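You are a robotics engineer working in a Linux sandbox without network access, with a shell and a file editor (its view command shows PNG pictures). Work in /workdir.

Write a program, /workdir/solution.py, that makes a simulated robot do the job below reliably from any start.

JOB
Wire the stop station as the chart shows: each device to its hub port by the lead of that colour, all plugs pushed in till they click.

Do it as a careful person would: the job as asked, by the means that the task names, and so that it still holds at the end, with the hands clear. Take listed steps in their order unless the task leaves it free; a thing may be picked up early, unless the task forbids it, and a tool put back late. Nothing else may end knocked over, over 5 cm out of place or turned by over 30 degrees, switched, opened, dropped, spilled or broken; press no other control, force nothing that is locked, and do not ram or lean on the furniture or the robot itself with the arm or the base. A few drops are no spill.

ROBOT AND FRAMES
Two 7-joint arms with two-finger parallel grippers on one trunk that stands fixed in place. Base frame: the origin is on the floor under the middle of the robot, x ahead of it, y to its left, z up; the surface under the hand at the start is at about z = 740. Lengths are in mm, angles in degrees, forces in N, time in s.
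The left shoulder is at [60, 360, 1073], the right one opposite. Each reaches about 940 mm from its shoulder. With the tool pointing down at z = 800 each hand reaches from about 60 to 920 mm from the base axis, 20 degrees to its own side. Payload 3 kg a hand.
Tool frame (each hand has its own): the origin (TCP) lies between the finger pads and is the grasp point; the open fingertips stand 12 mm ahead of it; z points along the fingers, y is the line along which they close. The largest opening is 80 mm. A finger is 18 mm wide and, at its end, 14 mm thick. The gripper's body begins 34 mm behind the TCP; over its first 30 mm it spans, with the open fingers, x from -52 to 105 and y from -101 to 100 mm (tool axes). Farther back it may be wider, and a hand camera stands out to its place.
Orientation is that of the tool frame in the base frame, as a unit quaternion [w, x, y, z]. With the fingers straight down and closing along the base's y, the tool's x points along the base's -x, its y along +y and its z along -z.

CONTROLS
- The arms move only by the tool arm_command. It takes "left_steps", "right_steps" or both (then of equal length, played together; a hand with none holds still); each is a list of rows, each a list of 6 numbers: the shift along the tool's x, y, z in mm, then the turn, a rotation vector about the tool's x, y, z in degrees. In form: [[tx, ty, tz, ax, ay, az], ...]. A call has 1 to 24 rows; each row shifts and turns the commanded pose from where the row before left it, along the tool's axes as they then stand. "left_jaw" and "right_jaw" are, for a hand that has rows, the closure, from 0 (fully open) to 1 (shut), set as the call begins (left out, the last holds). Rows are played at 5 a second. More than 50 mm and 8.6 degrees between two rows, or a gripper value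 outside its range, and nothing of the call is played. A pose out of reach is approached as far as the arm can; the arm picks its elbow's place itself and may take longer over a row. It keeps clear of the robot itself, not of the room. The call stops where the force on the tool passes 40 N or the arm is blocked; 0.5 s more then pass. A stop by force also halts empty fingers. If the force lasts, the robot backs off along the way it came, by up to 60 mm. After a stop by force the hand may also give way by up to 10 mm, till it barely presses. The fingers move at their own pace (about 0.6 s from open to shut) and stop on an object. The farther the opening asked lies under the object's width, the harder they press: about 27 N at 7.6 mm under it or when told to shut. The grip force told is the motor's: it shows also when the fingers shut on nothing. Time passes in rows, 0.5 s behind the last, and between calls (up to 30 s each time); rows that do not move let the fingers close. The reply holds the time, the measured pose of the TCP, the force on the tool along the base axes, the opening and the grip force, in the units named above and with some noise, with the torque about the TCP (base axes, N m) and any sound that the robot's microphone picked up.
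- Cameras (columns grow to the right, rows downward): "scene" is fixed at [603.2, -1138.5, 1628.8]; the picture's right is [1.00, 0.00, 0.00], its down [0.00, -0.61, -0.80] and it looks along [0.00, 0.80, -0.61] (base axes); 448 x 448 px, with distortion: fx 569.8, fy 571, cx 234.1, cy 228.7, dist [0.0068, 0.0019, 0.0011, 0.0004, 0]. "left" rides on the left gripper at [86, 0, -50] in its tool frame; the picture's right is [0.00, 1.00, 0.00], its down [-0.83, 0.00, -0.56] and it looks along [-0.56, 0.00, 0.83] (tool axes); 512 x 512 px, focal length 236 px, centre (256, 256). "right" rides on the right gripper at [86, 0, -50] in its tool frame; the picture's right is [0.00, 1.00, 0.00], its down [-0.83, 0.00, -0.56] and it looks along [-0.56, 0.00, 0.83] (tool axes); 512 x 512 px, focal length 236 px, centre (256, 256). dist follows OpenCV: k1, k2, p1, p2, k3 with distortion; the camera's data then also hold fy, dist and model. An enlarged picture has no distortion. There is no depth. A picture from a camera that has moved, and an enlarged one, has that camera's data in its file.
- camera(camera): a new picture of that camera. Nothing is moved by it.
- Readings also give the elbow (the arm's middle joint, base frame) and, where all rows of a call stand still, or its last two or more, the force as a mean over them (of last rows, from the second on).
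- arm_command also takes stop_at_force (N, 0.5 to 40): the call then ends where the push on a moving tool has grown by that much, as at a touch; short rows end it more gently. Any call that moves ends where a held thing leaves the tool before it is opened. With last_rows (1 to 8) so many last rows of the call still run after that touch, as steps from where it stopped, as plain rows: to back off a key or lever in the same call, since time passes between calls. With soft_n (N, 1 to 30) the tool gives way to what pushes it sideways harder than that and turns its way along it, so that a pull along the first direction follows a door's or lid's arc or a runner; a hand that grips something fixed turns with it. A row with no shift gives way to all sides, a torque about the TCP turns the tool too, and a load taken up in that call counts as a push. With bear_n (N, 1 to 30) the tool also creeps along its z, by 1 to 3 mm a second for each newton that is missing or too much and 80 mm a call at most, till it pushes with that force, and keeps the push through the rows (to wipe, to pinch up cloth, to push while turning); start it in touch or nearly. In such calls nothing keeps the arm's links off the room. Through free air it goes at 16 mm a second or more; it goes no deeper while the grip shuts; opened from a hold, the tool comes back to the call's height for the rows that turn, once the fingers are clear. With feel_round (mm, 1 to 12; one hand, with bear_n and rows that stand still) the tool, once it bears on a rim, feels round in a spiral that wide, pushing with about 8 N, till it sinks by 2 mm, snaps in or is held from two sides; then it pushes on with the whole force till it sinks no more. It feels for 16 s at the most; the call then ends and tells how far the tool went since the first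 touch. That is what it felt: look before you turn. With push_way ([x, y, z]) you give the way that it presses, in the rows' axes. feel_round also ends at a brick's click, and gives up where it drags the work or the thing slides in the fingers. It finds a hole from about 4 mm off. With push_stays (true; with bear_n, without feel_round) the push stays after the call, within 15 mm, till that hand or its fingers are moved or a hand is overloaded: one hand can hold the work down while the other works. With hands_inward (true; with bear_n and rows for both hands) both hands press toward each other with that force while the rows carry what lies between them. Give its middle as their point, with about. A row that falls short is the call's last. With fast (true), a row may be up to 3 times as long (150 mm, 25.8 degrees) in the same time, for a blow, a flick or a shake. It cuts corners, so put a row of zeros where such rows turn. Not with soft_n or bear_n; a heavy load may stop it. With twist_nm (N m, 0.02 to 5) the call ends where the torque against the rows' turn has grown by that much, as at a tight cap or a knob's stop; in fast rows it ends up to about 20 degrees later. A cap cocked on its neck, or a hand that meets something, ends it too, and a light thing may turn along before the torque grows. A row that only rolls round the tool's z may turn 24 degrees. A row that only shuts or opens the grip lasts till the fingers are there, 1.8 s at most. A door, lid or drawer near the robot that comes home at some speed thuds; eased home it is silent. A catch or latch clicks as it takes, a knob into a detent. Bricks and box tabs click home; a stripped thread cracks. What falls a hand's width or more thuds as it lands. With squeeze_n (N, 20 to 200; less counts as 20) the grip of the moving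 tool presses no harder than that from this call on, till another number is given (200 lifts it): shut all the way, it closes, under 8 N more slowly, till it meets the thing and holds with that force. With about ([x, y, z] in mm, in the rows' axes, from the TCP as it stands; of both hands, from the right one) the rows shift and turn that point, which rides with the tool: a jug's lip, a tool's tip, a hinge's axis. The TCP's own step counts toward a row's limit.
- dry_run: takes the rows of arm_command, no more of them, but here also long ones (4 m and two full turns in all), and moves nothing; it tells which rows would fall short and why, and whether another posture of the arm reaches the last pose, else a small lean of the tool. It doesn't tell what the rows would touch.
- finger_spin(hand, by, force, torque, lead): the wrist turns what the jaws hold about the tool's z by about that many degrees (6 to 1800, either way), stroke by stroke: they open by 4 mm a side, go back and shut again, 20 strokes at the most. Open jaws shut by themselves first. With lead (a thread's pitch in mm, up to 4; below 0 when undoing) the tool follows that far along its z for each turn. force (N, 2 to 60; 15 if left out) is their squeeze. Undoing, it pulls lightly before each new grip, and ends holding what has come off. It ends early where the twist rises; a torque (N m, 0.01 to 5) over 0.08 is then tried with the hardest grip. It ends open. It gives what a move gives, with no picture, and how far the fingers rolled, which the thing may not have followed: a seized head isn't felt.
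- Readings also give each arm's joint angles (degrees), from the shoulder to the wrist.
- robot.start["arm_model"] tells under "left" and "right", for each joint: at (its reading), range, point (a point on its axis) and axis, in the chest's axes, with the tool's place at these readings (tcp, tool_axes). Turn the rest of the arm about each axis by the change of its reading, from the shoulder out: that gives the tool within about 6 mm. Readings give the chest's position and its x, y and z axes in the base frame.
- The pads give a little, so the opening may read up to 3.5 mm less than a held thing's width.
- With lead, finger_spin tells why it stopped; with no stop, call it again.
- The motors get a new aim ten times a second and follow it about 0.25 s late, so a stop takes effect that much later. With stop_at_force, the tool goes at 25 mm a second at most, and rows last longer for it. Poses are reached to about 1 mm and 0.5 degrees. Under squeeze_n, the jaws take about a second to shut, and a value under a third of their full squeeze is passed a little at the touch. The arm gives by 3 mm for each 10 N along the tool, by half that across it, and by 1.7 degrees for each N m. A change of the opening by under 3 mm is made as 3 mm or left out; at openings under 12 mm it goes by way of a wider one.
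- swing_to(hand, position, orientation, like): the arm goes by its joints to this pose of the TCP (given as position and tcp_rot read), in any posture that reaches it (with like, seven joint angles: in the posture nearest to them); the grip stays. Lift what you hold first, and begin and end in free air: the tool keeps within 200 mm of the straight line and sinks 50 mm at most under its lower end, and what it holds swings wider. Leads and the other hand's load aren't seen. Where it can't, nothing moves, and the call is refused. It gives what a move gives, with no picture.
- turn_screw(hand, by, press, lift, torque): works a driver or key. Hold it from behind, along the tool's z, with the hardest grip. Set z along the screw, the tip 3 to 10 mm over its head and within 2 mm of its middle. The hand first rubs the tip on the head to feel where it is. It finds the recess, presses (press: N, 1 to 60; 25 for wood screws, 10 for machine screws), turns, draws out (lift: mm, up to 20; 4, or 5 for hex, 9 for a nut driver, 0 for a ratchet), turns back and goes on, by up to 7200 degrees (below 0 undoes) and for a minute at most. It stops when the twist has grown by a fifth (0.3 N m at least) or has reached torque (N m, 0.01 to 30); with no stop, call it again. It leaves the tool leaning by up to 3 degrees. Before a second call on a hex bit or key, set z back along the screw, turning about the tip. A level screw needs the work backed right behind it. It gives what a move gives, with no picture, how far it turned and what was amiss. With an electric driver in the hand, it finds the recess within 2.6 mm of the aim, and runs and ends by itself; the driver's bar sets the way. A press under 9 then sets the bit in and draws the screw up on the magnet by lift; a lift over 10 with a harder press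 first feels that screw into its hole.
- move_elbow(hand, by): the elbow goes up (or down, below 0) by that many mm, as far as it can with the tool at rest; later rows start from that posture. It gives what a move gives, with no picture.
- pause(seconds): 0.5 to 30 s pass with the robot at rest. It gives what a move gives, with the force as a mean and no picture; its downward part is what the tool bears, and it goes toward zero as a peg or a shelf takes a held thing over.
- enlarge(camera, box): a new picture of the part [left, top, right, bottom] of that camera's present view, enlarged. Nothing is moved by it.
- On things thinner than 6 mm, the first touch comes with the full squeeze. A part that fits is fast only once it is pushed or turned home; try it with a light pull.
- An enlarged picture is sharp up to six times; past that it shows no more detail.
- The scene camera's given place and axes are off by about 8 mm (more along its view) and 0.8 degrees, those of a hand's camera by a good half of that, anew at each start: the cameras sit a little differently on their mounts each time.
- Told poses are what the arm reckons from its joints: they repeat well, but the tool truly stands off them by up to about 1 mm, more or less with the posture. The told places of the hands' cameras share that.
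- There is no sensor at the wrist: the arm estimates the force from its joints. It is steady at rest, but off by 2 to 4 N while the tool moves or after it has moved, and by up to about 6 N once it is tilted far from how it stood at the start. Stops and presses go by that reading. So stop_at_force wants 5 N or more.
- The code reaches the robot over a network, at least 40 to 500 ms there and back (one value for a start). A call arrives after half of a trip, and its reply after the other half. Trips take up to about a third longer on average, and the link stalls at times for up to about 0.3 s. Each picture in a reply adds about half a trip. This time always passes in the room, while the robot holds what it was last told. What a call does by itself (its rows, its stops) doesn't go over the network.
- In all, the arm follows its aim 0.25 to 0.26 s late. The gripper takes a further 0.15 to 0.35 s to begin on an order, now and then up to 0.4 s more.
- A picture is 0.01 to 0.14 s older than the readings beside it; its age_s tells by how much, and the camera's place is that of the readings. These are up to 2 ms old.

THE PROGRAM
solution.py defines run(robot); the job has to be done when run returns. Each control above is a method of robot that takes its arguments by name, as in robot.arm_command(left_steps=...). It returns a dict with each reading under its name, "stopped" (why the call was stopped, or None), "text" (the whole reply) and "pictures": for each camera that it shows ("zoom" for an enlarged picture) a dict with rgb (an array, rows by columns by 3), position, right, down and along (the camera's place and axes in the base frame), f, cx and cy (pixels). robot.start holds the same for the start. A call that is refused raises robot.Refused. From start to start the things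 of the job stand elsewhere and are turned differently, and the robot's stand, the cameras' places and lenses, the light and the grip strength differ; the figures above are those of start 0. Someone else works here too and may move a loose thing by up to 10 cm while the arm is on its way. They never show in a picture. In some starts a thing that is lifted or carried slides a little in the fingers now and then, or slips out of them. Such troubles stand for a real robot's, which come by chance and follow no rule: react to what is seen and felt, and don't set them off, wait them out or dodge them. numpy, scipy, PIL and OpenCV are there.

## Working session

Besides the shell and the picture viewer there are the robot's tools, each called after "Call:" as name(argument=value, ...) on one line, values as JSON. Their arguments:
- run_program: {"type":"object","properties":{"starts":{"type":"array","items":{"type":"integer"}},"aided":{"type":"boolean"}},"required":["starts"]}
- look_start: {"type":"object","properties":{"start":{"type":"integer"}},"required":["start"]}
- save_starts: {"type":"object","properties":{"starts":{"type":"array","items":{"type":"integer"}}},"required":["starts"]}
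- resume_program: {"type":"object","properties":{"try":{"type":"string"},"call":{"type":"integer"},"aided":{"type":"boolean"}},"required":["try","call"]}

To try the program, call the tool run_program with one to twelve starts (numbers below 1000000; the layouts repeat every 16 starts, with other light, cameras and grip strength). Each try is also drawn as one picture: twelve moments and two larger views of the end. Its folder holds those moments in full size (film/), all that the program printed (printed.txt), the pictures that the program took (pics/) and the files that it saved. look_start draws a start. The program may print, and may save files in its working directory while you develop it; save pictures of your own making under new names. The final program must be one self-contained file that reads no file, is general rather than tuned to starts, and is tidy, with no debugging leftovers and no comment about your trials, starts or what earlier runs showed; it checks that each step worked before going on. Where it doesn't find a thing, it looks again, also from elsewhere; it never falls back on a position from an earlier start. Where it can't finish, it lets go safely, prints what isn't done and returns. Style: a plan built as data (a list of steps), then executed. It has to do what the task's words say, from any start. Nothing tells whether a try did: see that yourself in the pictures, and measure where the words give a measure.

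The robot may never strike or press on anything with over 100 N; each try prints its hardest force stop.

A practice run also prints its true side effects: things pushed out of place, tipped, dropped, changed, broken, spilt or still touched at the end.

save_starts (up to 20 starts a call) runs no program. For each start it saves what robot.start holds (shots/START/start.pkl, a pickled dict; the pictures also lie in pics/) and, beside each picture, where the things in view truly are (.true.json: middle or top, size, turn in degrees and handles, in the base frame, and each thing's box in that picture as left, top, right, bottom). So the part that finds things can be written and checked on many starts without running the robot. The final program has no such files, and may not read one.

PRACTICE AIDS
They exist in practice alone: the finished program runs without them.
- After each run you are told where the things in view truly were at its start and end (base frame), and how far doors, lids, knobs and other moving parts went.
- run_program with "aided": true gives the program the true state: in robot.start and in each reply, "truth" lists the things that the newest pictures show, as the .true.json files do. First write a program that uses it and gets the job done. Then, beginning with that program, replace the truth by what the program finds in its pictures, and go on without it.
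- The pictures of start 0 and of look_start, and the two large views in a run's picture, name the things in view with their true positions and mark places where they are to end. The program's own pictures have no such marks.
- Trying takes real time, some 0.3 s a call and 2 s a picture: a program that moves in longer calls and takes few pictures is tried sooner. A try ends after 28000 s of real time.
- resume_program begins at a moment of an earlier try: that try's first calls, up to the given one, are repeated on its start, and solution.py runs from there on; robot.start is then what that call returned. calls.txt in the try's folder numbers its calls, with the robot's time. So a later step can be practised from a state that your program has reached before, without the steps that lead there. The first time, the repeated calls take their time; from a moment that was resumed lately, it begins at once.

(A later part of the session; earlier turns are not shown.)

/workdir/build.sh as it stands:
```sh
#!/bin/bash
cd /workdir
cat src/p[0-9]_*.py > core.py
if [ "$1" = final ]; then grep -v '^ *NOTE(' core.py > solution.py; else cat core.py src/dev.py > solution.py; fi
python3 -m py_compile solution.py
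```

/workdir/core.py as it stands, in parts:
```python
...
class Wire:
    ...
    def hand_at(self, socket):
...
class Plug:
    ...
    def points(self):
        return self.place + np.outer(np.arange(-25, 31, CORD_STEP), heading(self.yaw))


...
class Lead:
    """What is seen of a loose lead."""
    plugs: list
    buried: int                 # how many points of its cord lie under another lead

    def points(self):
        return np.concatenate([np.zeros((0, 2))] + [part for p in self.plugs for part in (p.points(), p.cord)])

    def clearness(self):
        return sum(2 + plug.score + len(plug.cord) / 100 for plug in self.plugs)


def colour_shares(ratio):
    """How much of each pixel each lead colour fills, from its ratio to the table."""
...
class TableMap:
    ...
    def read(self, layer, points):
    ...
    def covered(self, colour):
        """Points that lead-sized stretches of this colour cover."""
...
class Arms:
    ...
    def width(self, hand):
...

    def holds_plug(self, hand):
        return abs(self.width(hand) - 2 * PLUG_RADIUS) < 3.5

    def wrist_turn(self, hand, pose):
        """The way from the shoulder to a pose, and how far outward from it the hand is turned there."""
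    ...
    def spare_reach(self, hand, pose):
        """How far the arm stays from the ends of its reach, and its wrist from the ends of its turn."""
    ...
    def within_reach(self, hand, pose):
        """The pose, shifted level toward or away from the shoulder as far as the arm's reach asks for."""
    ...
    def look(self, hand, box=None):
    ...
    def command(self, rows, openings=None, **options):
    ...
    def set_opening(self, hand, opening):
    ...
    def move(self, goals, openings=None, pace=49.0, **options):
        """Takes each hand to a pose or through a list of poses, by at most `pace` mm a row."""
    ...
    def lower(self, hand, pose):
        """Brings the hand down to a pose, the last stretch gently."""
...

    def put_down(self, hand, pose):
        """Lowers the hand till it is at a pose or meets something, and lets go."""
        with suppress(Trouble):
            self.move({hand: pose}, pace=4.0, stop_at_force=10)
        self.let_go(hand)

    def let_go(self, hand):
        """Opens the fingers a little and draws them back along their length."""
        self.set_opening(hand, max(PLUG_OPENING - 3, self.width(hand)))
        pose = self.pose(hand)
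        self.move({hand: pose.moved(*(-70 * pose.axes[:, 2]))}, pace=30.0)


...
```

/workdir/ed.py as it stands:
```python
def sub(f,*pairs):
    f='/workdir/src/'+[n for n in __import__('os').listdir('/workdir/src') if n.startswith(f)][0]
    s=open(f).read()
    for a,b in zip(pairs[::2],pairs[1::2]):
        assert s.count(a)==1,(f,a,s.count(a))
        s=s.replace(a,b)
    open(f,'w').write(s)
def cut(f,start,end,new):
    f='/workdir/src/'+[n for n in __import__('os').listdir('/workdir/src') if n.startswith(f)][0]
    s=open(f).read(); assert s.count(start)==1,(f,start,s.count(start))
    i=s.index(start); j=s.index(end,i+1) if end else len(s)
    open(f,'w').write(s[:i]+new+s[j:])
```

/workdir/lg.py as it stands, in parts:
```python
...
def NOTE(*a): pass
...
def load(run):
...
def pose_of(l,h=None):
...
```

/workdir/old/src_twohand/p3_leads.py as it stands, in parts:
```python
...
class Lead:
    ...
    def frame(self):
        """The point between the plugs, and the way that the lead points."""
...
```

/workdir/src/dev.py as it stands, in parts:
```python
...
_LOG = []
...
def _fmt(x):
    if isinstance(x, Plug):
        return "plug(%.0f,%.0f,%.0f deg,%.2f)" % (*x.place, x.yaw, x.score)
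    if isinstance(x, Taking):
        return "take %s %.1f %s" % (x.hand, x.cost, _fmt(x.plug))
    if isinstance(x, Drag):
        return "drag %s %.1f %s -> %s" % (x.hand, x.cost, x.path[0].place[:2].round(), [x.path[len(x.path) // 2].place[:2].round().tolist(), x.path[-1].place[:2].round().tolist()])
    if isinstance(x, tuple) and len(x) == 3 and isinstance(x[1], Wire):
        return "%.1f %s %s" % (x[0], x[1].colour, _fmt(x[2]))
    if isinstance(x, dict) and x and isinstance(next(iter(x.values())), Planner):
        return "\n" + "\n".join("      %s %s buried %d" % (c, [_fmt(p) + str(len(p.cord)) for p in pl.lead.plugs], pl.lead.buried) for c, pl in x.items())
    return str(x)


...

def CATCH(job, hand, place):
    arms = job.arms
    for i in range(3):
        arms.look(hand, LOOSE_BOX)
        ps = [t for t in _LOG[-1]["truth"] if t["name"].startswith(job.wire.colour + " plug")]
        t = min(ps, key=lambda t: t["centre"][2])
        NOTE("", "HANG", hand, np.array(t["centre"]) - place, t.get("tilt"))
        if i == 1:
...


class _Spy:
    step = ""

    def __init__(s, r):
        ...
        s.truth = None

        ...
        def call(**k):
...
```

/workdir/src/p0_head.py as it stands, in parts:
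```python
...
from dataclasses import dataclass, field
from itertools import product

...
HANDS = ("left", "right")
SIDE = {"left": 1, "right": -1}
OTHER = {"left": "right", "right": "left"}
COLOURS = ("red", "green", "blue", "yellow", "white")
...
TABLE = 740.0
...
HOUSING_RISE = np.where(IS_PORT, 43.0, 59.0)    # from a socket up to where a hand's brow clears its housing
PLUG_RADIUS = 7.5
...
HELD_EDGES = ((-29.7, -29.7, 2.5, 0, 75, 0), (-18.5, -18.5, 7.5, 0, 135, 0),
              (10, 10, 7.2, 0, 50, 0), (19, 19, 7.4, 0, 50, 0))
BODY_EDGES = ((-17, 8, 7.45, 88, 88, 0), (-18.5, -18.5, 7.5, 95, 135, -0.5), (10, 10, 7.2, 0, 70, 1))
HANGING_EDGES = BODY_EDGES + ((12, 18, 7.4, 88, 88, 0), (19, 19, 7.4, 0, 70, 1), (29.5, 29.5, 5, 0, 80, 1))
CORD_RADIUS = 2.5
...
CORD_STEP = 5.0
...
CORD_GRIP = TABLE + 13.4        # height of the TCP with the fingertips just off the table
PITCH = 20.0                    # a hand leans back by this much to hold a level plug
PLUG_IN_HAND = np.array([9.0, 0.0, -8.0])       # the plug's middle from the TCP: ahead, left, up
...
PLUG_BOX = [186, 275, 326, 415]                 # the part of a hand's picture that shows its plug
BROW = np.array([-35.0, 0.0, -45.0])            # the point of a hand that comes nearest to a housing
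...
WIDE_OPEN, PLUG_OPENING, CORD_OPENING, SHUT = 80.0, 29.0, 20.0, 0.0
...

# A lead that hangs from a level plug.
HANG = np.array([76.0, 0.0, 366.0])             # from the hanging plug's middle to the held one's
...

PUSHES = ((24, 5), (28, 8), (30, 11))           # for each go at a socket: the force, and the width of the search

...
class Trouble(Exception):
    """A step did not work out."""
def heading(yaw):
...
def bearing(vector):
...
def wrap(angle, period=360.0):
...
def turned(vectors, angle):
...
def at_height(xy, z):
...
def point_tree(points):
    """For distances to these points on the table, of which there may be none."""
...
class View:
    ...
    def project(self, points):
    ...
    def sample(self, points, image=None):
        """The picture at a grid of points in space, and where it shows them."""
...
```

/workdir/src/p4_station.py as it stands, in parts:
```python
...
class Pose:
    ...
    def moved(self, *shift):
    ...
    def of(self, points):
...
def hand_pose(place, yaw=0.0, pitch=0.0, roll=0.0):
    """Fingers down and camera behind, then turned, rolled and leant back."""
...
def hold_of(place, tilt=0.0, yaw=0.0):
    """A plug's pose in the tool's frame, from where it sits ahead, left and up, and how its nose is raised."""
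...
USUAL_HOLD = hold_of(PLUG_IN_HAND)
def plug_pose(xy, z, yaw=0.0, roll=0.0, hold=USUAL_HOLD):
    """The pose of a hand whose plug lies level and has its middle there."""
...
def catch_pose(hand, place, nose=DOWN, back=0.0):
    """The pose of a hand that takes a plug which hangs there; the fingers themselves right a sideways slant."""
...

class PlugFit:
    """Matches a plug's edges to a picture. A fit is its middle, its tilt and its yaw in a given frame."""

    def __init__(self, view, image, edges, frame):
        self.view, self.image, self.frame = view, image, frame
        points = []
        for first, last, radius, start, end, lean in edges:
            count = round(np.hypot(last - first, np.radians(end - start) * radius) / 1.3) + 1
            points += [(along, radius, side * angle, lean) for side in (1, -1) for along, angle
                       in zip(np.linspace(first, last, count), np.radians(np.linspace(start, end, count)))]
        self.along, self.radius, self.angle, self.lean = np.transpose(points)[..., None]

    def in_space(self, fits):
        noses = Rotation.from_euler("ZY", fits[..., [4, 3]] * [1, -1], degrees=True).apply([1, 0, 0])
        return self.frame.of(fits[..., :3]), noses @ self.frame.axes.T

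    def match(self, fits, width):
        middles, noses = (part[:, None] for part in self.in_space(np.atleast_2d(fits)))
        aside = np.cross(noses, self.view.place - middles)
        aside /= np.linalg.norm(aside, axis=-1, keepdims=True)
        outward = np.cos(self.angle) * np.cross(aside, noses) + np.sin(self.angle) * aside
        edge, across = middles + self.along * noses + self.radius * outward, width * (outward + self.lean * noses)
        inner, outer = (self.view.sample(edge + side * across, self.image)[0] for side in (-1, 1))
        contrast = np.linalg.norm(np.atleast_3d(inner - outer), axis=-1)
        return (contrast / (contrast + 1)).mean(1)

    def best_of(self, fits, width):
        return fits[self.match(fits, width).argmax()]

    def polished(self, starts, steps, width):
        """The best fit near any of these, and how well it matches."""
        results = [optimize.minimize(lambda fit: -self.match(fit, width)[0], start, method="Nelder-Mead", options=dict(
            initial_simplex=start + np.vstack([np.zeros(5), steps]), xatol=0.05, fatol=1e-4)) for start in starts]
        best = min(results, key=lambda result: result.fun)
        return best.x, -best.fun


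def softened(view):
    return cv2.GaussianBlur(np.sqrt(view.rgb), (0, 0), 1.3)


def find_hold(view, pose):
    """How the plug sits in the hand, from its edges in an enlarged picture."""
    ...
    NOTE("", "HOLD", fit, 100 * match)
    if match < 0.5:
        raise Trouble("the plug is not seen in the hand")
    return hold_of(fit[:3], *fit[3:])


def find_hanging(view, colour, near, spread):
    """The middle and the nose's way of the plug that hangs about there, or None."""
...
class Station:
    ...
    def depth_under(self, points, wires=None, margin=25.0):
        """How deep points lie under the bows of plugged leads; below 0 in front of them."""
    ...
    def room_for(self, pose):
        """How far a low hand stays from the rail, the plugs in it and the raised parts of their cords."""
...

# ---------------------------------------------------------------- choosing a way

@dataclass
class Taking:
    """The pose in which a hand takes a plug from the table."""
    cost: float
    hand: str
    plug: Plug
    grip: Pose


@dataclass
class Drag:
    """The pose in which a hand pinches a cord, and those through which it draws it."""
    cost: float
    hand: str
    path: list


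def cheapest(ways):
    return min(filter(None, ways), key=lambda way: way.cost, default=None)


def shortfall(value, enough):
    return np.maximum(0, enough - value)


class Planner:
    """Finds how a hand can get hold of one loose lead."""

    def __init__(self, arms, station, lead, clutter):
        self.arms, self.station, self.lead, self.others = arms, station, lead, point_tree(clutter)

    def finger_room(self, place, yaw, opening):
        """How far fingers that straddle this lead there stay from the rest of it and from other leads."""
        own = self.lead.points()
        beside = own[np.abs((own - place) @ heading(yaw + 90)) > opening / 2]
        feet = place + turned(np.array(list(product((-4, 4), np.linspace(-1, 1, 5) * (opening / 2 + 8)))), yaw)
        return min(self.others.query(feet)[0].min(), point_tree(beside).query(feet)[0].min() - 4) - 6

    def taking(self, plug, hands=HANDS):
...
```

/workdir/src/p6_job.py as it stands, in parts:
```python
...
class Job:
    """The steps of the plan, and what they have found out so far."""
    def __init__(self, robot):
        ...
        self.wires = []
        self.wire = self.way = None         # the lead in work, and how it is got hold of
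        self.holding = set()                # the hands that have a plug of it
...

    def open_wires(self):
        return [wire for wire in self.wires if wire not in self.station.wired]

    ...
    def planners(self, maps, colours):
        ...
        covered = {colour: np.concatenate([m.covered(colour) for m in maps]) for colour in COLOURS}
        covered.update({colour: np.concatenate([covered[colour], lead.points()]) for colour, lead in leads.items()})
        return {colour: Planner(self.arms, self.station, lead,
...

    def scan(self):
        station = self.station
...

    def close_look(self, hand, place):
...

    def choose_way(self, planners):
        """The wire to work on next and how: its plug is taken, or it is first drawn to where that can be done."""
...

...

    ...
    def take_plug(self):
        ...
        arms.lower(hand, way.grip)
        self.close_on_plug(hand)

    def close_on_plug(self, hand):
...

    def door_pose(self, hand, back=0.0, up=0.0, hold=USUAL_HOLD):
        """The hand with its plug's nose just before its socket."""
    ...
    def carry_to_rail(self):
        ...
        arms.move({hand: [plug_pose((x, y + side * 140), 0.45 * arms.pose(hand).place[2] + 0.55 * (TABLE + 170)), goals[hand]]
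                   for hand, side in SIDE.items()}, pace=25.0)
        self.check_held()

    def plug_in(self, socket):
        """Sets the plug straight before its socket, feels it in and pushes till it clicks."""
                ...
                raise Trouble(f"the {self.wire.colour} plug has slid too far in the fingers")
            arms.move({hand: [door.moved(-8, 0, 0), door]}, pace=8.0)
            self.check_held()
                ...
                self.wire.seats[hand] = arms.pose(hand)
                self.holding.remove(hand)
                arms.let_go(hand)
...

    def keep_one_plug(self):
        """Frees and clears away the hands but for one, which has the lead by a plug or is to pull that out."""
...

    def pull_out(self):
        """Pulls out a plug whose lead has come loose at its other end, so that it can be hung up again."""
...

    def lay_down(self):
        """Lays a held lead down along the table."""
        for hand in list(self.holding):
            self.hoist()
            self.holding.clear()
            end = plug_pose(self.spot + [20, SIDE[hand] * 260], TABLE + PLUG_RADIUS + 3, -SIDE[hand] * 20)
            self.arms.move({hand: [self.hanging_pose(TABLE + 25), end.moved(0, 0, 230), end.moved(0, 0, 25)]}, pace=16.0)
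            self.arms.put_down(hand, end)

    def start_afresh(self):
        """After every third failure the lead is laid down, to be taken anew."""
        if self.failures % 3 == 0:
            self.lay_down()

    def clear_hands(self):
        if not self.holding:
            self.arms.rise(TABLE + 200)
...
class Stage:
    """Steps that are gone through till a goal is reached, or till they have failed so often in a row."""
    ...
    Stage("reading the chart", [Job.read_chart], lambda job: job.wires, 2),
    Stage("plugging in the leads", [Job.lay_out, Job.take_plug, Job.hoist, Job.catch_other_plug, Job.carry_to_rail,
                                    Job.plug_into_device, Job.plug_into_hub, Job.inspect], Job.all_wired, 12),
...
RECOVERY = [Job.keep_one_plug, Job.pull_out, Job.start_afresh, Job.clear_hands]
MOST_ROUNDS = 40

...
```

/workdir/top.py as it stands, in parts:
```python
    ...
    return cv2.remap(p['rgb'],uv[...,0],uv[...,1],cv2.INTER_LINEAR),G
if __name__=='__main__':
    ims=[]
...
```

```bash
cd /workdir && mkdir -p old/src_drag && cp src/* old/src_drag/ && python3 - <<'E'
from ed import *
cut('p0','# A lead that hangs from','PUSHES =','''# A lead that hangs from a hand.
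PLUG_HANG = np.array([76.0, 0.0, 366.0])        # from the hanging plug's middle to that of a level, held one
CORD_HANG = np.array([46.0, 0.0, 376.0])        # the same to a hand that pinches the cord at its very end
LONGEST_TAIL = 140.0            # a cord is pinched no farther than this from a plug
CATCH_HEIGHT = TABLE + 135.0
CATCH_WAY = 120.0               # the fingers that take the hanging plug point inward by this much
CATCH_SLANTS = (-22.0, 30.0)
HANGING_BOX = [131, 170, 381, 420]
DABS = (5, 5, -4, -4) * 6       # rows up and down; each touch of the table takes away some of the swing
DOWN = np.array([0.0, 0.0, -1.0])

''')
sub('p3','''        return self.place + np.outer(np.arange(-25, 31, CORD_STEP), heading(self.yaw))''',
'''        return self.place + turned(np.array(list(product(range(-25, 31, 5), (-4, 4)))), self.yaw)''',
'''    buried: int                 # how many points of its cord lie under another lead
''','''    buried: int                 # how many points of its cord lie under another lead
''')
cut('p4','# ---------------------------------------------------------------- choosing a way',None,'''# ---------------------------------------------------------------- choosing a way

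@dataclass
class Way:
    """The pose in which a hand takes a lead from the table, by a plug or by the cord behind it."""
    cost: float
    hand: str
    grip: Pose
    plug: Plug
    tail: float = 0.0           # the length of cord to that plug; below 0 where the plug lies behind the hand


def cheapest(ways):
    return min(filter(None, ways), key=lambda way: way.cost, default=None)


def shortfall(value, enough):
    return np.maximum(0, enough - value)


class Planner:
    """Finds how a hand can get hold of one loose lead."""

    def __init__(self, arms, station, lead, own, clutter):
        self.arms, self.station, self.lead, self.own, self.others = arms, station, lead, own, point_tree(clutter)

    def finger_room(self, grip, opening):
        """How far fingers that straddle this lead stay from the rest of it and from other leads."""
        place, yaw = grip.place[:2], grip.yaw()
        feet = place + turned(np.array(list(product((-4, 4), np.linspace(-1, 1, 5) * (opening / 2 + 8)))), yaw)
        rooms = [self.others.query(feet)[0]]
        for points, band, radius in ((self.lead.points(), opening / 2 - 3, 4), (self.own, opening / 2 + 6, 0)):
            rooms.append(point_tree(points[np.abs((points - place) @ heading(yaw + 90)) > band]).query(feet)[0] - radius)
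        return np.min(rooms) - 6

    def rated(self, way, opening):
        """The way with the cost of its hazards added, if the hand can get there at all."""
        station, hand, grip = self.station, way.hand, way.grip
        reach = min(self.arms.spare_reach(hand, pose) for pose in (grip, grip.moved(0, 0, 80)))
        if reach < 3 or grip.place[0] < station.edge + 5:
            return None
        room, fingers = station.room_for(grip), self.finger_room(grip, opening)
        way.cost += (0.3 * shortfall(fingers, 8) + 0.03 * shortfall(reach, 50) + 0.1 * shortfall(room, 20)
                     + 0.02 * shortfall(-station.depth_under(grip.place[:2])[0], 0)
                     + 0.005 * abs(self.arms.wrist_turn(hand, grip)[1]))
        return way if room > 5 and fingers > 0 else None

    def by_plug(self, plug, hand):
        for twist in (0, 7, -7, 14, -14):
            grip = plug_pose(plug.place, TABLE + PLUG_RADIUS, plug.yaw + twist)
            yield self.rated(Way(0.1 * abs(twist) + 6 * shortfall(plug.score, 0.8), hand, grip, plug), PLUG_OPENING)

    def by_cord(self, plug, hand):
        for index, side in product(range(6, len(plug.cord) - 2, 2), (1, -1)):
            tail, yaw = index * CORD_STEP, bearing(side * (plug.cord[index - 2] - plug.cord[index + 2]))
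            if tail <= LONGEST_TAIL:
                grip = hand_pose(at_height(plug.cord[index], CORD_GRIP), yaw)
                yield self.rated(Way(3 + 0.01 * tail, hand, grip, plug, side * tail), CORD_OPENING)

    def ways(self):
        return [way for plug, hand in product(self.lead.plugs, HANDS)
                for way in (*self.by_plug(plug, hand), *self.by_cord(plug, hand)) if way]

    def covered_by(self, wire):
        """How much of this lead that wire would lie over, once it is in."""
        depths = self.station.depth_under(self.lead.points(), [wire])
        return np.clip(depths / 30, 0, 1).mean() if len(depths) else 0.5
''')
sub('p5','''    def holds_plug(self, hand):
        return abs(self.width(hand) - 2 * PLUG_RADIUS) < 3.5
''','''    def holds(self, hand, radius):
        return max(1, 2 * radius - 3.5) < self.width(hand) < 2 * radius + 2
''')
cut('p5','    def put_down(','    def let_go','')

cut('p6','        self.wire = self.way = None','    def open_wires','''        self.wire = self.way = None         # the lead in work, and how it is taken from the table
        self.holding = {}                   # by hand: the radius of the part of it that the hand has
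        self.spot = None                    # a bare place over which it is hung
        self.tried = []                     # where leads have been taken before
        self.failures = 0                   # since the last lead was plugged in

''')
cut('p6','        covered.update(','    def scan','''        filled = {colour: np.concatenate([covered[colour], lead.points()]) for colour, lead in leads.items()}
        return {colour: Planner(self.arms, self.station, lead, covered[colour],
                                np.concatenate([filled.get(c, covered[c]) for c in COLOURS if c != colour]))
                for colour, lead in leads.items()}

''')
cut('p6','    def choose_way(','    def door_pose','''    def choose_lead(self):
        """Chooses a lead that lies free, and whose bow will lie over little of the others."""
        if self.holding:
            return
        self.wire, wires, options = None, self.open_wires(), []
        planners, tried = self.scan(), point_tree(self.tried)
        for wire in wires:
            planner = planners[wire.colour]
            order = 3 * min(planner.lead.buried, 4) + 8 * sum(
                planners[other.colour].covered_by(wire) - planner.covered_by(other) for other in wires if other is not wire)
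            options += [(way.cost + order + 1.5 * len(tried.query_ball_point(way.grip.place[:2], 20)), wire, way)
                        for way in planner.ways()]
            NOTE("", wire.colour, "%.1f" % order, cheapest(planner.ways()))
        if not options:
            raise Trouble("no lead lies where it can be taken")
        _, self.wire, self.way = min(options, key=lambda option: option[0])
        NOTE("", "WAY", self.wire.colour, self.way, planners)
        self.tried.append(self.way.grip.place[:2])
        spots = np.array(list(product(self.station.face - [215, 235, 255], range(-60, 61, 20))))
        bare = np.minimum(planners[self.wire.colour].others.query(spots)[0], 45)
        self.spot = spots[(bare - 0.05 * np.linalg.norm(spots - spots[3], axis=1)).argmax()]

    def waiting_pose(self, hand, other_ys):
        y = max([SIDE[hand] * y + 420 for y in other_ys] + [240])
        return hand_pose([self.station.face - 260, SIDE[hand] * y, TABLE + 260])

    def plug_grip(self, close):
        """The grip on the chosen plug as a close look shows it."""
        colour, chosen = self.wire.colour, self.way.plug
        planner = self.planners([close], [colour])[colour]
        NOTE("", chosen, *planner.lead.plugs)
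        way = cheapest(way for plug in planner.lead.plugs for way in planner.by_plug(plug, self.way.hand)
                       if np.linalg.norm(plug.place - chosen.place) < 20 and abs(wrap(plug.yaw - chosen.yaw)) < 25)
        return way and way.grip

    def cord_grip(self, close):
        """The grip on the chosen piece of cord as a close look shows it."""
        offsets = close.covered(self.wire.colour) - self.way.grip.place[:2]
        offsets = offsets[np.linalg.norm(offsets, axis=1) < 10]
        return self.way.grip.moved(*offsets.mean(0), 0) if len(offsets) > 25 else None

    def take_lead(self):
        """Looks at the chosen part of the lead from close by, and takes it as it lies then."""
        if self.holding:
            return
        arms, hand, grip = self.arms, self.way.hand, self.way.grip
        radius, opening, refine = ((CORD_RADIUS, CORD_OPENING, self.cord_grip) if self.way.tail
                                   else (PLUG_RADIUS, PLUG_OPENING, self.plug_grip))
        hover = arms.within_reach(hand, grip.moved(*(-85 * grip.axes[:, 2] * [0.5, 0.5, 1])))
        arms.move({hand: [hover.moved(0, 0, 45), hover],
                   OTHER[hand]: 2 * [self.waiting_pose(OTHER[hand], [hover.place[1], self.spot[1]])]}, {hand: opening})
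        grip = refine(self.close_look(hand, grip.place[:2]))
        if not grip:
            raise Trouble(f"the {self.wire.colour} lead does not lie as it did")
        arms.lower(hand, grip)
        self.close_on(hand, radius)

    def close_on(self, hand, radius):
        self.arms.set_opening(hand, SHUT)
        if not self.arms.holds(hand, radius):
            raise Trouble(f"the {self.wire.colour} lead was missed")
        self.holding[hand] = radius

    def check_held(self):
        if not all(self.arms.holds(*held) for held in self.holding.items()):
            raise Trouble(f"the {self.wire.colour} lead has slipped out")

    def hanging_pose(self, hand, height):
        """The pose of a hand from which the lower plug hangs over the bare spot at this height."""
        place = at_height(self.spot, height)
        if self.holding[hand] == CORD_RADIUS:
            return hand_pose(place + CORD_HANG * [np.sign(self.way.tail), 1, 1] + DOWN * abs(self.way.tail))
        yaw = -SIDE[hand] * 50 * (self.failures % 3)
        return plug_pose(self.spot + turned(PLUG_HANG[:2], yaw), height + PLUG_HANG[2], yaw)

    def hoist(self):
        """Lifts the lead straight up till it is off the table, and brings it over the bare spot."""
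        if len(self.holding) > 1:
            return
        arms, (hand,) = self.arms, self.holding
        here, top = arms.pose(hand), self.hanging_pose(hand, CATCH_HEIGHT)
        if here.place[2] < top.place[2] - 130:
            start = here.moved(*(-30 * here.axes[:, 2]))
            clear = start.moved(-shortfall(self.station.face - start.place[0], 150), 0, 0)
            heights = np.linspace(start.place[2], top.place[2] - 50, 4)[1:]
            arms.move({hand: [start] + [arms.within_reach(hand, clear.at_height(z)) for z in heights]}, pace=22.0)
            self.check_held()
        arms.move({hand: top}, pace=16.0)
        self.check_held()

    def still(self, hand):
        """Stills the hanging plug: it is set on the table and dabs it while it is slowly lifted off."""
        arms = self.arms
        arms.move({hand: self.hanging_pose(hand, TABLE)}, pace=15.0)
        for _ in range(4):
            arms.command({hand: np.outer(DABS, [*arms.pose(hand).axes[2], 0, 0, 0])})
        arms.move({hand: arms.pose(hand).at_height(self.hanging_pose(hand, CATCH_HEIGHT).place[2])}, pace=8.0)
        self.check_held()

    def catch_plug(self):
        """Takes the hanging plug with the free hand, which looks at it twice on its way."""
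        if len(self.holding) > 1:
            return
        arms, (holder,) = self.arms, self.holding
        hand, place, nose = OTHER[holder], at_height(self.spot, CATCH_HEIGHT), DOWN
        arms.move({hand: catch_pose(hand, place, back=130)}, {hand: WIDE_OPEN})
        self.still(holder)
        arms.move({hand: catch_pose(hand, place, back=55)}, pace=20.0)
        for spread in (60, 10):
            place, nose = find_hanging(arms.look(hand, HANGING_BOX), self.wire.colour, place, nose, spread)
            arms.move({hand: [catch_pose(hand, place, nose, back) for back in (0.7 * (spread - 10), 0)]}, pace=12.0)
        self.close_on(hand, PLUG_RADIUS)

    def put_cord_down(self):
        """A hand that has the lead by its cord lowers its end beside the other hand and lets go."""
        for hand in [hand for hand, radius in self.holding.items() if radius == CORD_RADIUS]:
            arms, caught = self.arms, self.arms.pose(OTHER[hand])
            low = hand_pose(at_height(caught.place[:2] + [0, SIDE[hand] * 185], TABLE + 105))
            arms.move({hand: [low.at_height(0.6 * low.place[2] + 0.4 * arms.pose(hand).place[2]), low]}, pace=25.0)
            self.check_held()
            del self.holding[hand]
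            arms.let_go(hand)
            arms.move({hand: self.waiting_pose(hand, [self.spot[1]])})

''')
cut('p6','    def plug_in(self','            arms.move({hand: [door.moved(-8','''    def measured_hold(self, hand):
        """How the plug sits in the hand. One that could not be pushed in so is given up, to be taken anew."""
        self.check_held()
        socket, hold = self.wire.socket(hand), find_hold(self.arms.look(hand, PLUG_BOX), self.arms.pose(hand))
        if not hold or self.door_pose(hand, hold=hold).of(BROW)[2] < self.station.sockets[socket, 2] + HOUSING_RISE[socket] - 1:
            del self.holding[hand]
            raise Trouble(f"a {self.wire.colour} plug sits badly in the fingers")
        return hold

    def plug_in(self, socket):
        """Sets the plug straight before its socket, feels it in and pushes till it clicks."""
        arms, hand, hold = self.arms, self.wire.hand_at(socket), USUAL_HOLD
        for push, spiral in PUSHES:
            arms.move({hand: self.door_pose(hand, 15, 8, hold)}, pace=20.0)
            hold = self.measured_hold(hand)
            door = self.door_pose(hand, hold=hold)
''')
sub('p6','''                   for hand, side in SIDE.items()}, pace=25.0)
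        self.check_held()
''','''                   for hand, side in SIDE.items()}, pace=25.0)
        self.measured_hold(OTHER[first])
''','self.holding.remove(hand)','del self.holding[hand]','self.close_on_plug(hand)','self.close_on(hand, PLUG_RADIUS)')
cut('p6','    def keep_one_plug','    def pull_out','''    def keep_one_hold(self):
        """Frees and clears away the hands but for one, which has the lead or is to pull its plug out."""
        arms = self.arms
        held = sorted((held for held in self.holding.items() if arms.holds(*held)), key=lambda held: arms.pose(held[0]).place[2])
        seated = list(self.wire.seats if self.wire else [])
        self.holding = {} if seated else dict(held[-1:])
        for hand in set(HANDS) - set(self.holding):
            pose = arms.pose(hand)
            with suppress(Trouble):
                if pose.place[0] > self.station.face - 80 and pose.place[2] < TABLE + 120:
                    arms.move({hand: pose.moved(-25, 0, 0)}, pace=8.0)
                if arms.holds(hand, PLUG_RADIUS) or pose.place[2] < TABLE + 190:
                    arms.let_go(hand)
        for hand in {*seated, *self.holding}:
            ys = [self.spot[1], arms.pose(hand).place[1], self.station.sockets[self.wire.socket(hand), 1]]
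            arms.move({OTHER[hand]: [arms.pose(OTHER[hand]).moved(0, 20 * SIDE[OTHER[hand]], 50),
                                     self.waiting_pose(OTHER[hand], ys)]})

''')
cut('p6','    def lay_down','    def clear_hands','''    def lay_down(self):
        """Lays a held lead down along the table."""
        for hand in list(self.holding):
            self.hoist()
            touching = self.hanging_pose(hand, TABLE + 20)
            end = Pose(at_height(self.spot + [30, SIDE[hand] * 0.65 * (touching.place[2] - TABLE)], TABLE + 40), touching.axes)
            self.holding.clear()
            self.arms.move({hand: [touching, end.at_height(0.5 * (touching.place[2] + TABLE)), end]}, pace=16.0)
            self.arms.let_go(hand)

    def start_afresh(self):
        """After every fourth failure the lead is laid down, to be taken anew."""
        if self.failures % 4 == 0:
            self.lay_down()

''')
cut('p6','    Stage("plugging in','MOST_ROUNDS =','''    Stage("plugging in the leads", [Job.choose_lead, Job.take_lead, Job.hoist, Job.catch_plug, Job.put_cord_down,
                                    Job.hoist, Job.catch_plug, Job.carry_to_rail, Job.plug_into_device,
                                    Job.plug_into_hub, Job.inspect], Job.all_wired, 5),
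]
RECOVERY = [Job.keep_one_hold, Job.pull_out, Job.start_afresh, Job.clear_hands]
''')
sub('p4','''    if match < 0.5:
        raise Trouble("the plug is not seen in the hand")
    return hold_of(fit[:3], *fit[3:])''','''    return hold_of(fit[:3], *fit[3:]) if match > 0.58 else None''')
cut('dev','    if isinstance(x, Taking)','    if isinstance(x, dict)','''    if isinstance(x, Way):
        return "%s %s %.1f tail %d at %s %.0f %s" % ("cord" if x.tail else "take", x.hand, x.cost, x.tail, x.grip.place[:2].round(), x.grip.yaw(), _fmt(x.plug))
''')
cut('dev','def CATCH','class _Spy','''def true_hanging(view, colour, near, nose, spread):
    ps = [t for t in _LOG[-1]["truth"] if t["name"].startswith(colour + " plug")]
    if not ps:
        raise Trouble("no hanging plug")
    t = min(ps, key=lambda t: np.linalg.norm(t["centre"] - near))
    NOTE("", "HANG", view.hand, colour, np.array(t["centre"]) - near, t)
    return t


''')
E
python3 - <<'E'
import pickle
L=pickle.load(open('/workdir/runs/028_start34/log.pkl','rb'))
for l in L:
    if l['n'] in (667,695,50): print([t for t in l['truth'] if 'yellow' in t['name']])
E
cat t7.py
```

```text
[{'name': 'yellow lead', 'centre': [490.0, -50.0, 1082.0], 'corners': [[538.0, -59.0, 1241.0], [480.0, -25.0, 1077.0], [483.0, -65.0, 907.0], [538.0, -59.0, 1241.0]], 'top_z': 1241.0}, {'name': 'yellow plug', 'centre': [566.0, -59.0, 1241.0], 'size': [15.0, 15.0, 59.0], 'yaw': -90.0, 'tilt': 91, 'foot_top_z': [1233.0, 1249.0]}, {'name': 'yellow plug', 'centre': [485.0, -66.0, 875.0], 'size': [15.0, 15.0, 59.0], 'yaw': 99.0, 'tilt': 3, 'foot_top_z': [845.0, 905.0]}]
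[{'name': 'yellow lead', 'centre': [544.0, -80.0, 1086.0], 'corners': [[581.0, -60.0, 1241.0], [546.0, -58.0, 1221.0], [516.0, -75.0, 936.0], [562.0, -100.0, 1092.0]], 'top_z': 1241.0}, {'name': 'yellow plug', 'centre': [535.0, -72.0, 886.0], 'size': [15.0, 15.0, 59.0], 'yaw': 138.0, 'tilt': 22, 'foot_top_z': [855.0, 917.0]}, {'name': 'yellow plug', 'centre': [608.0, -60.0, 1242.0], 'size': [15.0, 15.0, 59.0], 'yaw': -89.0, 'tilt': 93, 'foot_top_z': [1230.0, 1253.0]}]
[{'name': 'yellow lead', 'centre': [539.0, -39.0, 1090.0], 'corners': [[580.0, -60.0, 1245.0], [520.0, -12.0, 1089.0], [520.0, -12.0, 1083.0], [580.0, -60.0, 1245.0]], 'top_z': 1245.0}, {'name': 'yellow plug', 'centre': [608.0, -60.0, 1249.0], 'size': [15.0, 15.0, 59.0], 'yaw': -64.0, 'tilt': 99, 'foot_top_z': [1236.0, 1263.0]}, {'name': 'yellow plug', 'centre': [537.0, -35.0, 896.0], 'size': [15.0, 15.0, 59.0], 'yaw': 104.0, 'tilt': 29, 'foot_top_z': [867.0, 925.0]}]
import pickle,time,sys,os
os.chdir('/workdir'); exec(open('core.py').read()); os.chdir('v'); exec(open('../src/dev.py').read()); os.chdir('..')
_OUT=sys.stdout
from util import truth,load
D=pickle.load(open('cal.pkl','rb'))
class R: pass
for s in map(int,sys.argv[1:]):
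    L={l['tag']:l for l in pickle.load(open(f'runs/011_start{s}/log.pkl','rb'))}
    V={t:View(l['pic'],l['hand'],D[s][0][l['hand']]) for t,l in L.items()}
    r=R(); r.start=load(s); job=Job(r); lab=D[s][1]
    job.station=Station(lab-np.outer(LABEL_RISE,[0,0,1]),lab[:,0].mean()-345)
    job.wires=[Wire("yellow", 0, 3), Wire("green", 1, 5), Wire("red", 7, 2), Wire("blue", 8, 4), Wire("white", 9, 6)]
    job.overview=lambda *a:[V['ol'],V['or']]
    t=time.time(); pl=job.scan(); t1=time.time()
    print(s,{c:[(w.hand[0],round(float(w.cost),1)) for w in p.takings()] for c,p in pl.items()})
    w,y=job.choose_way(pl); print('   ->',w.colour,_fmt(y),'time %.1f %.1f'%(t1-t,time.time()-t1))
```

```bash
cd /workdir && python3 - <<'E'
from ed import *
cut('p4','class PlugFit:','@dataclass\nclass Station','''class PlugFit:
    """Matches a plug's edges to a picture. A fit is its middle, its tilt and its yaw in a given frame."""

    def __init__(self, view, frame):
        self.view, self.frame, self.image = view, frame, cv2.GaussianBlur(np.sqrt(view.rgb), (0, 0), 1.3)

    def in_space(self, fits):
        noses = Rotation.from_euler("ZY", fits[..., [4, 3]] * [1, -1], degrees=True).apply([1, 0, 0])
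        return self.frame.of(fits[..., :3]), noses @ self.frame.axes.T

    def steps(self, fits, edges, image, width):
        """For each fit, by how much an image differs from just inside to just outside these edges."""
        along, radius, angle, lean = edge_points(edges).T[..., None]
        middles, noses = (part[:, None] for part in self.in_space(np.atleast_2d(fits)))
        aside = np.cross(noses, self.view.place - middles)
        aside /= np.linalg.norm(aside, axis=-1, keepdims=True)
        outward = np.cos(angle) * np.cross(aside, noses) + np.sin(angle) * aside
        edge, across = middles + along * noses + radius * outward, width * (outward + lean * noses)
        return self.view.sample(edge - across, image)[0] - self.view.sample(edge + across, image)[0]

    def match(self, fits, edges, width):
        contrast = np.linalg.norm(self.steps(fits, edges, self.image, width), axis=-1)
        return (contrast / (contrast + 1)).mean(1)

    def search(self, score, around, spans, size):
        """The best fit within these spans: along the line of sight, aside, across, and in both angles."""
        sight = around[:3] - (self.view.place - self.frame.place) @ self.frame.axes
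        sight /= np.linalg.norm(sight)
        aside = np.cross(sight, [1, 0, 0]) / np.hypot(*sight[1:])
        basis = np.array(spans)[:, None] * block_diag([sight, aside, np.cross(aside, sight)], np.eye(2))
        best = optimize.differential_evolution(
            lambda shares: -score(around + shares.T @ basis), 5 * [(-1, 1)], popsize=size, maxiter=45, tol=0.002,
            mutation=(0.4, 0.8), recombination=0.9, seed=0, polish=False, vectorized=True, updating="deferred")
        return around + best.x @ basis


@cache
def edge_points(edges):
    points = []
    for first, last, radius, start, end, lean in edges:
        count = round(np.hypot(last - first, np.radians(end - start) * radius) / 1.5) + 1
        points += [(along, radius, side * angle, lean) for side in (1, -1) for along, angle
                   in zip(np.linspace(first, last, count), np.radians(np.linspace(start, end, count)))]
    return np.array(points)


def find_hold(view, pose):
    """How the plug sits in the hand, from its edges in an enlarged picture; None where it is not found."""
    fitter = PlugFit(view, Pose(pose.place, pose.axes @ hand_pose([0, 0, 0], 0, PITCH).axes.T))
    shifts = np.array(list(product(range(-12, 13, 3), (-1, -0.5, 0, 0.5, 1), np.arange(-10, 10, 0.5), [0], [0])))
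    tries = [shifts + [*PLUG_IN_HAND, tilt, 0] for tilt in range(-16, 31, 2)]
    starts = np.array([fits[fitter.match(fits, HELD_EDGES, 0.4).argmax()] for fits in tries])
    fits = np.array([fitter.search(lambda fits: fitter.match(fits, HELD_EDGES, 0.2), start, (4, 1, 1, 3, 3), 6)
                     for start in starts[np.argsort(fitter.match(starts, HELD_EDGES, 0.4))[-5:]]])
    matches = fitter.match(fits, HELD_EDGES, 0.2)
    fit = fits[matches.argmax()]
    NOTE("", "HOLD", fit, 100 * matches.max())
    return hold_of(fit[:3], *fit[3:]) if matches.max() > 0.58 else None


def find_hanging(view, colour, edge, near, nose, spread):
    """The middle and the nose's way of the plug that hangs about there."""
    rays = view.rays(np.moveaxis(np.indices(view.rgb.shape[:2])[::-1], 0, -1))
    on_table = view.place[0] + rays[..., 0] * (TABLE - view.place[2]) / rays[..., 2] > edge + 3
    ratio = cv2.GaussianBlur((view.rgb + 2) / (np.median(view.rgb[on_table], axis=0) + 2), (0, 0), 1.5)
    share = np.clip(colour_shares(ratio)[colour] / 0.25, 0, 1) * (on_table | (colour != "white"))
    share = cv2.GaussianBlur(share.astype(np.float32), (0, 0), 3)
    fitter = PlugFit(view, Pose(near, Rotation.align_vectors([nose], [[1, 0, 0]])[0].as_matrix()))

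    def score(fits, width):
        return fitter.steps(fits, BODY_EDGES, share, 4 * width).mean(1) + 2 * fitter.match(fits, HANGING_EDGES, width)

    fit = fitter.search(lambda fits: score(fits, 0.8), np.zeros(5), [spread] * 3 + [min(spread, 40)] * 2, 50)
    fit = fitter.search(lambda fits: score(fits, 0.3), fit, (10, 2, 4, 8, 8), 25)
    match = fitter.match(fit, HANGING_EDGES, 0.3)[0]
    NOTE("", "FIT", fitter.in_space(fit), match, score(fit, 0.3)[0] - 2 * match)
    if match < 0.58:
        raise Trouble(f"the hanging {colour} plug is not seen")
    return fitter.in_space(fit)


''')
sub('p0','from itertools','from functools import cache\nfrom itertools')
sub('p6','self.wire.colour, place, nose, spread)','self.wire.colour, self.station.edge, place, nose, spread)')
E
./build.sh; cat > t21.py <<'E'
exec(open('lg.py').read())
import re,time
last=[None]
def NOTE(*a): last[0]=a
ims=[]
def draw(v,res,lab,edges=HANGING_EDGES):
    im=v.rgb.astype(np.uint8).copy()
    if res is not None:
        al,ra,an,le=edge_points(edges).T[...,None]; m,n=res
        a=np.cross(n,v.place-m); a/=np.linalg.norm(a); o=np.cos(an)*np.cross(a,n)+np.sin(an)*a
        for p in v.project(m+al*n+ra*o): cv2.circle(im,tuple(p.round().astype(int)),2,(255,0,255),-1)
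    im=cv2.resize(top(im),(256,256),interpolation=cv2.INTER_AREA); cv2.putText(im,lab,(3,12),0,0.45,(255,255,0),1); return im
def sheet(ims,c=7):
  ims=list(ims)
  while len(ims)%c: ims.append(ims[0]*0)
  if ims: cv2.imwrite('v/s.png',np.vstack([np.hstack(ims[i:i+c]) for i in range(0,len(ims),c)])[...,::-1])
if __name__=='__main__':
  E=[]
  for r in sys.argv[1:]:
    L,st=load(r)
    C=[l for l in L if 'catch' in l['tag'] and l['box']]
    for l in C[::3]:
        pose=pose_of(l); near=pose.place+pose.axes@USUAL_HOLD.place
        t=min([t for t in l['truth'] if 'plug' in t['name'] and t['centre'][2]>820],key=lambda t:np.linalg.norm(t['centre']-near)); col=t['name'].split()[0]
        t0=time.time()
        try: find_hanging(l['view'],col,st.edge,near,DOWN,40)
        except Trouble: pass
        _,_,res,m,o=last[0]; e=(res[0]-t['centre'])@(pose.axes@USUAL_HOLD.axes); dt=np.degrees(np.arccos(-res[1][2]))-t['tilt']
        if abs(e[0])>5 or abs(e[1:]).max()>2.5 or abs(dt)>3 or m<0.66:
            print(r,l['n'],col,'off',(t['centre']-near).round(),'err',e,'tilt %d%+.0f'%(t['tilt'],dt),'%.2f %.2f'%(m,o),'%.1fs'%(time.time()-t0))
            ims.append(draw(l['view'],res,'%s %d'%(r,l['n'])))
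        else: E.append([*e,dt,100*m,100*o])
  print(len(E),np.mean(E,0),np.std(E,0),np.min(E,0)); sheet(ims)
E
python3 t21.py 028.32 028.33 028.34 028.37
```

```text
028.32 222 white off [ 0. -2.  7.] err [57.6 -1.3 -3.1] tilt 23-19 0.45 0.65 0.5s
028.32 374 green off [-29.  -0.   2.] err [-4.  -1.9  4.5] tilt 2+0 0.76 0.92 0.5s
028.32 416 green off [  4. -11.  -5.] err [-5.6  1.1  1.5] tilt 8-2 0.71 0.81 0.5s
028.32 515 green off [-18.  18.  45.] err [64.2 18.5 -8.4] tilt 12+8 0.61 0.88 0.6s
028.32 561 green off [ 8. -8. 11.] err [-14.2   7.4  -1.3] tilt 19-4 0.55 0.79 0.7s
028.32 589 green off [-1.  9.  1.] err [-3.4  0.8  2.8] tilt 7-0 0.71 0.94 0.5s
028.32 643 white off [-7. -2. 17.] err [38.1 -2.1 -1.5] tilt 26-25 0.50 0.62 0.5s
028.32 671 white off [-6. -6. 15.] err [ -0.8  -2.8 -13.7] tilt 26-8 0.53 0.34 0.6s
028.32 699 white off [-4. -7. 15.] err [34.  -1.7 -0. ] tilt 26-21 0.48 0.58 0.5s
028.32 794 white off [ 4. 26.  3.] err [ 8.8 12.6 -1.1] tilt 17+2 0.62 0.75 0.6s
028.32 869 white off [ 1. -3.  8.] err [56.1  0.2 -1.9] tilt 23-19 0.45 0.63 0.7s
028.33 50 blue off [ 6. 35.  5.] err [-23.8 -35.3 -50.4] tilt 9+17 0.72 -0.02 0.6s
028.33 105 green off [-2.  7. -2.] err [-2.4  7.8 -2. ] tilt 2+2 0.71 0.85 0.5s
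028.33 127 green off [-28.   1.   2.] err [ 0.1  3.  -1.8] tilt 2+1 0.77 0.92 0.4s
028.33 175 red off [12. -9.  2.] err [-1.7  8.  -3. ] tilt 5-1 0.71 0.88 0.5s
028.33 259 white off [  2. -13.  -1.] err [ 42.6  -2.9 -10.7] tilt 4+11 0.46 0.44 0.7s
028.34 78 yellow off [-11.  13.  -1.] err [-7.  -3.  -7.2] tilt 11+13 0.57 0.75 0.6s
028.34 283 green off [-10.   8.  -4.] err [-1.2  3.1 -1.1] tilt 2+0 0.71 0.93 0.4s
028.34 435 white off [-3. -8. -4.] err [ 26.2 -16.  -51.9] tilt 3+24 0.44 0.58 0.6s
028.34 524 green off [ -4. -18.  -0.] err [-10.5  -1.6  -5.7] tilt 12+3 0.60 0.74 0.7s
028.34 667 yellow off [  6. -12.  11.] err [ -3.7 -10.5  -8.4] tilt 22+10 0.55 0.72 0.6s
028.34 695 yellow off [ 8. 26. 20.] err [-2.   1.4  2. ] tilt 29-20 0.71 0.83 0.6s
028.34 806 yellow off [-4. 24. 18.] err [  3.4  -8.3 -34.4] tilt 19+7 0.58 0.54 0.7s
028.37 127 yellow off [ 41. -50.   3.] err [-18.9  83.2  22.9] tilt 13+22 0.46 0.00 0.7s
028.37 155 yellow off [-42.   8.   0.] err [20.1  1.  -7.5] tilt 3+31 0.41 0.37 0.6s
028.37 357 white off [-3. -7. -0.] err [-14.6  -2.6  -1.5] tilt 3+15 0.54 0.58 0.8s
22 [-1.9 -0.2  0.6 -0.5 71.9 90.7] [ 0.8  0.8  0.9  0.8  2.2 11.8] [-3.4 -1.2 -1.5 -2.3 68.3 62.7]
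```

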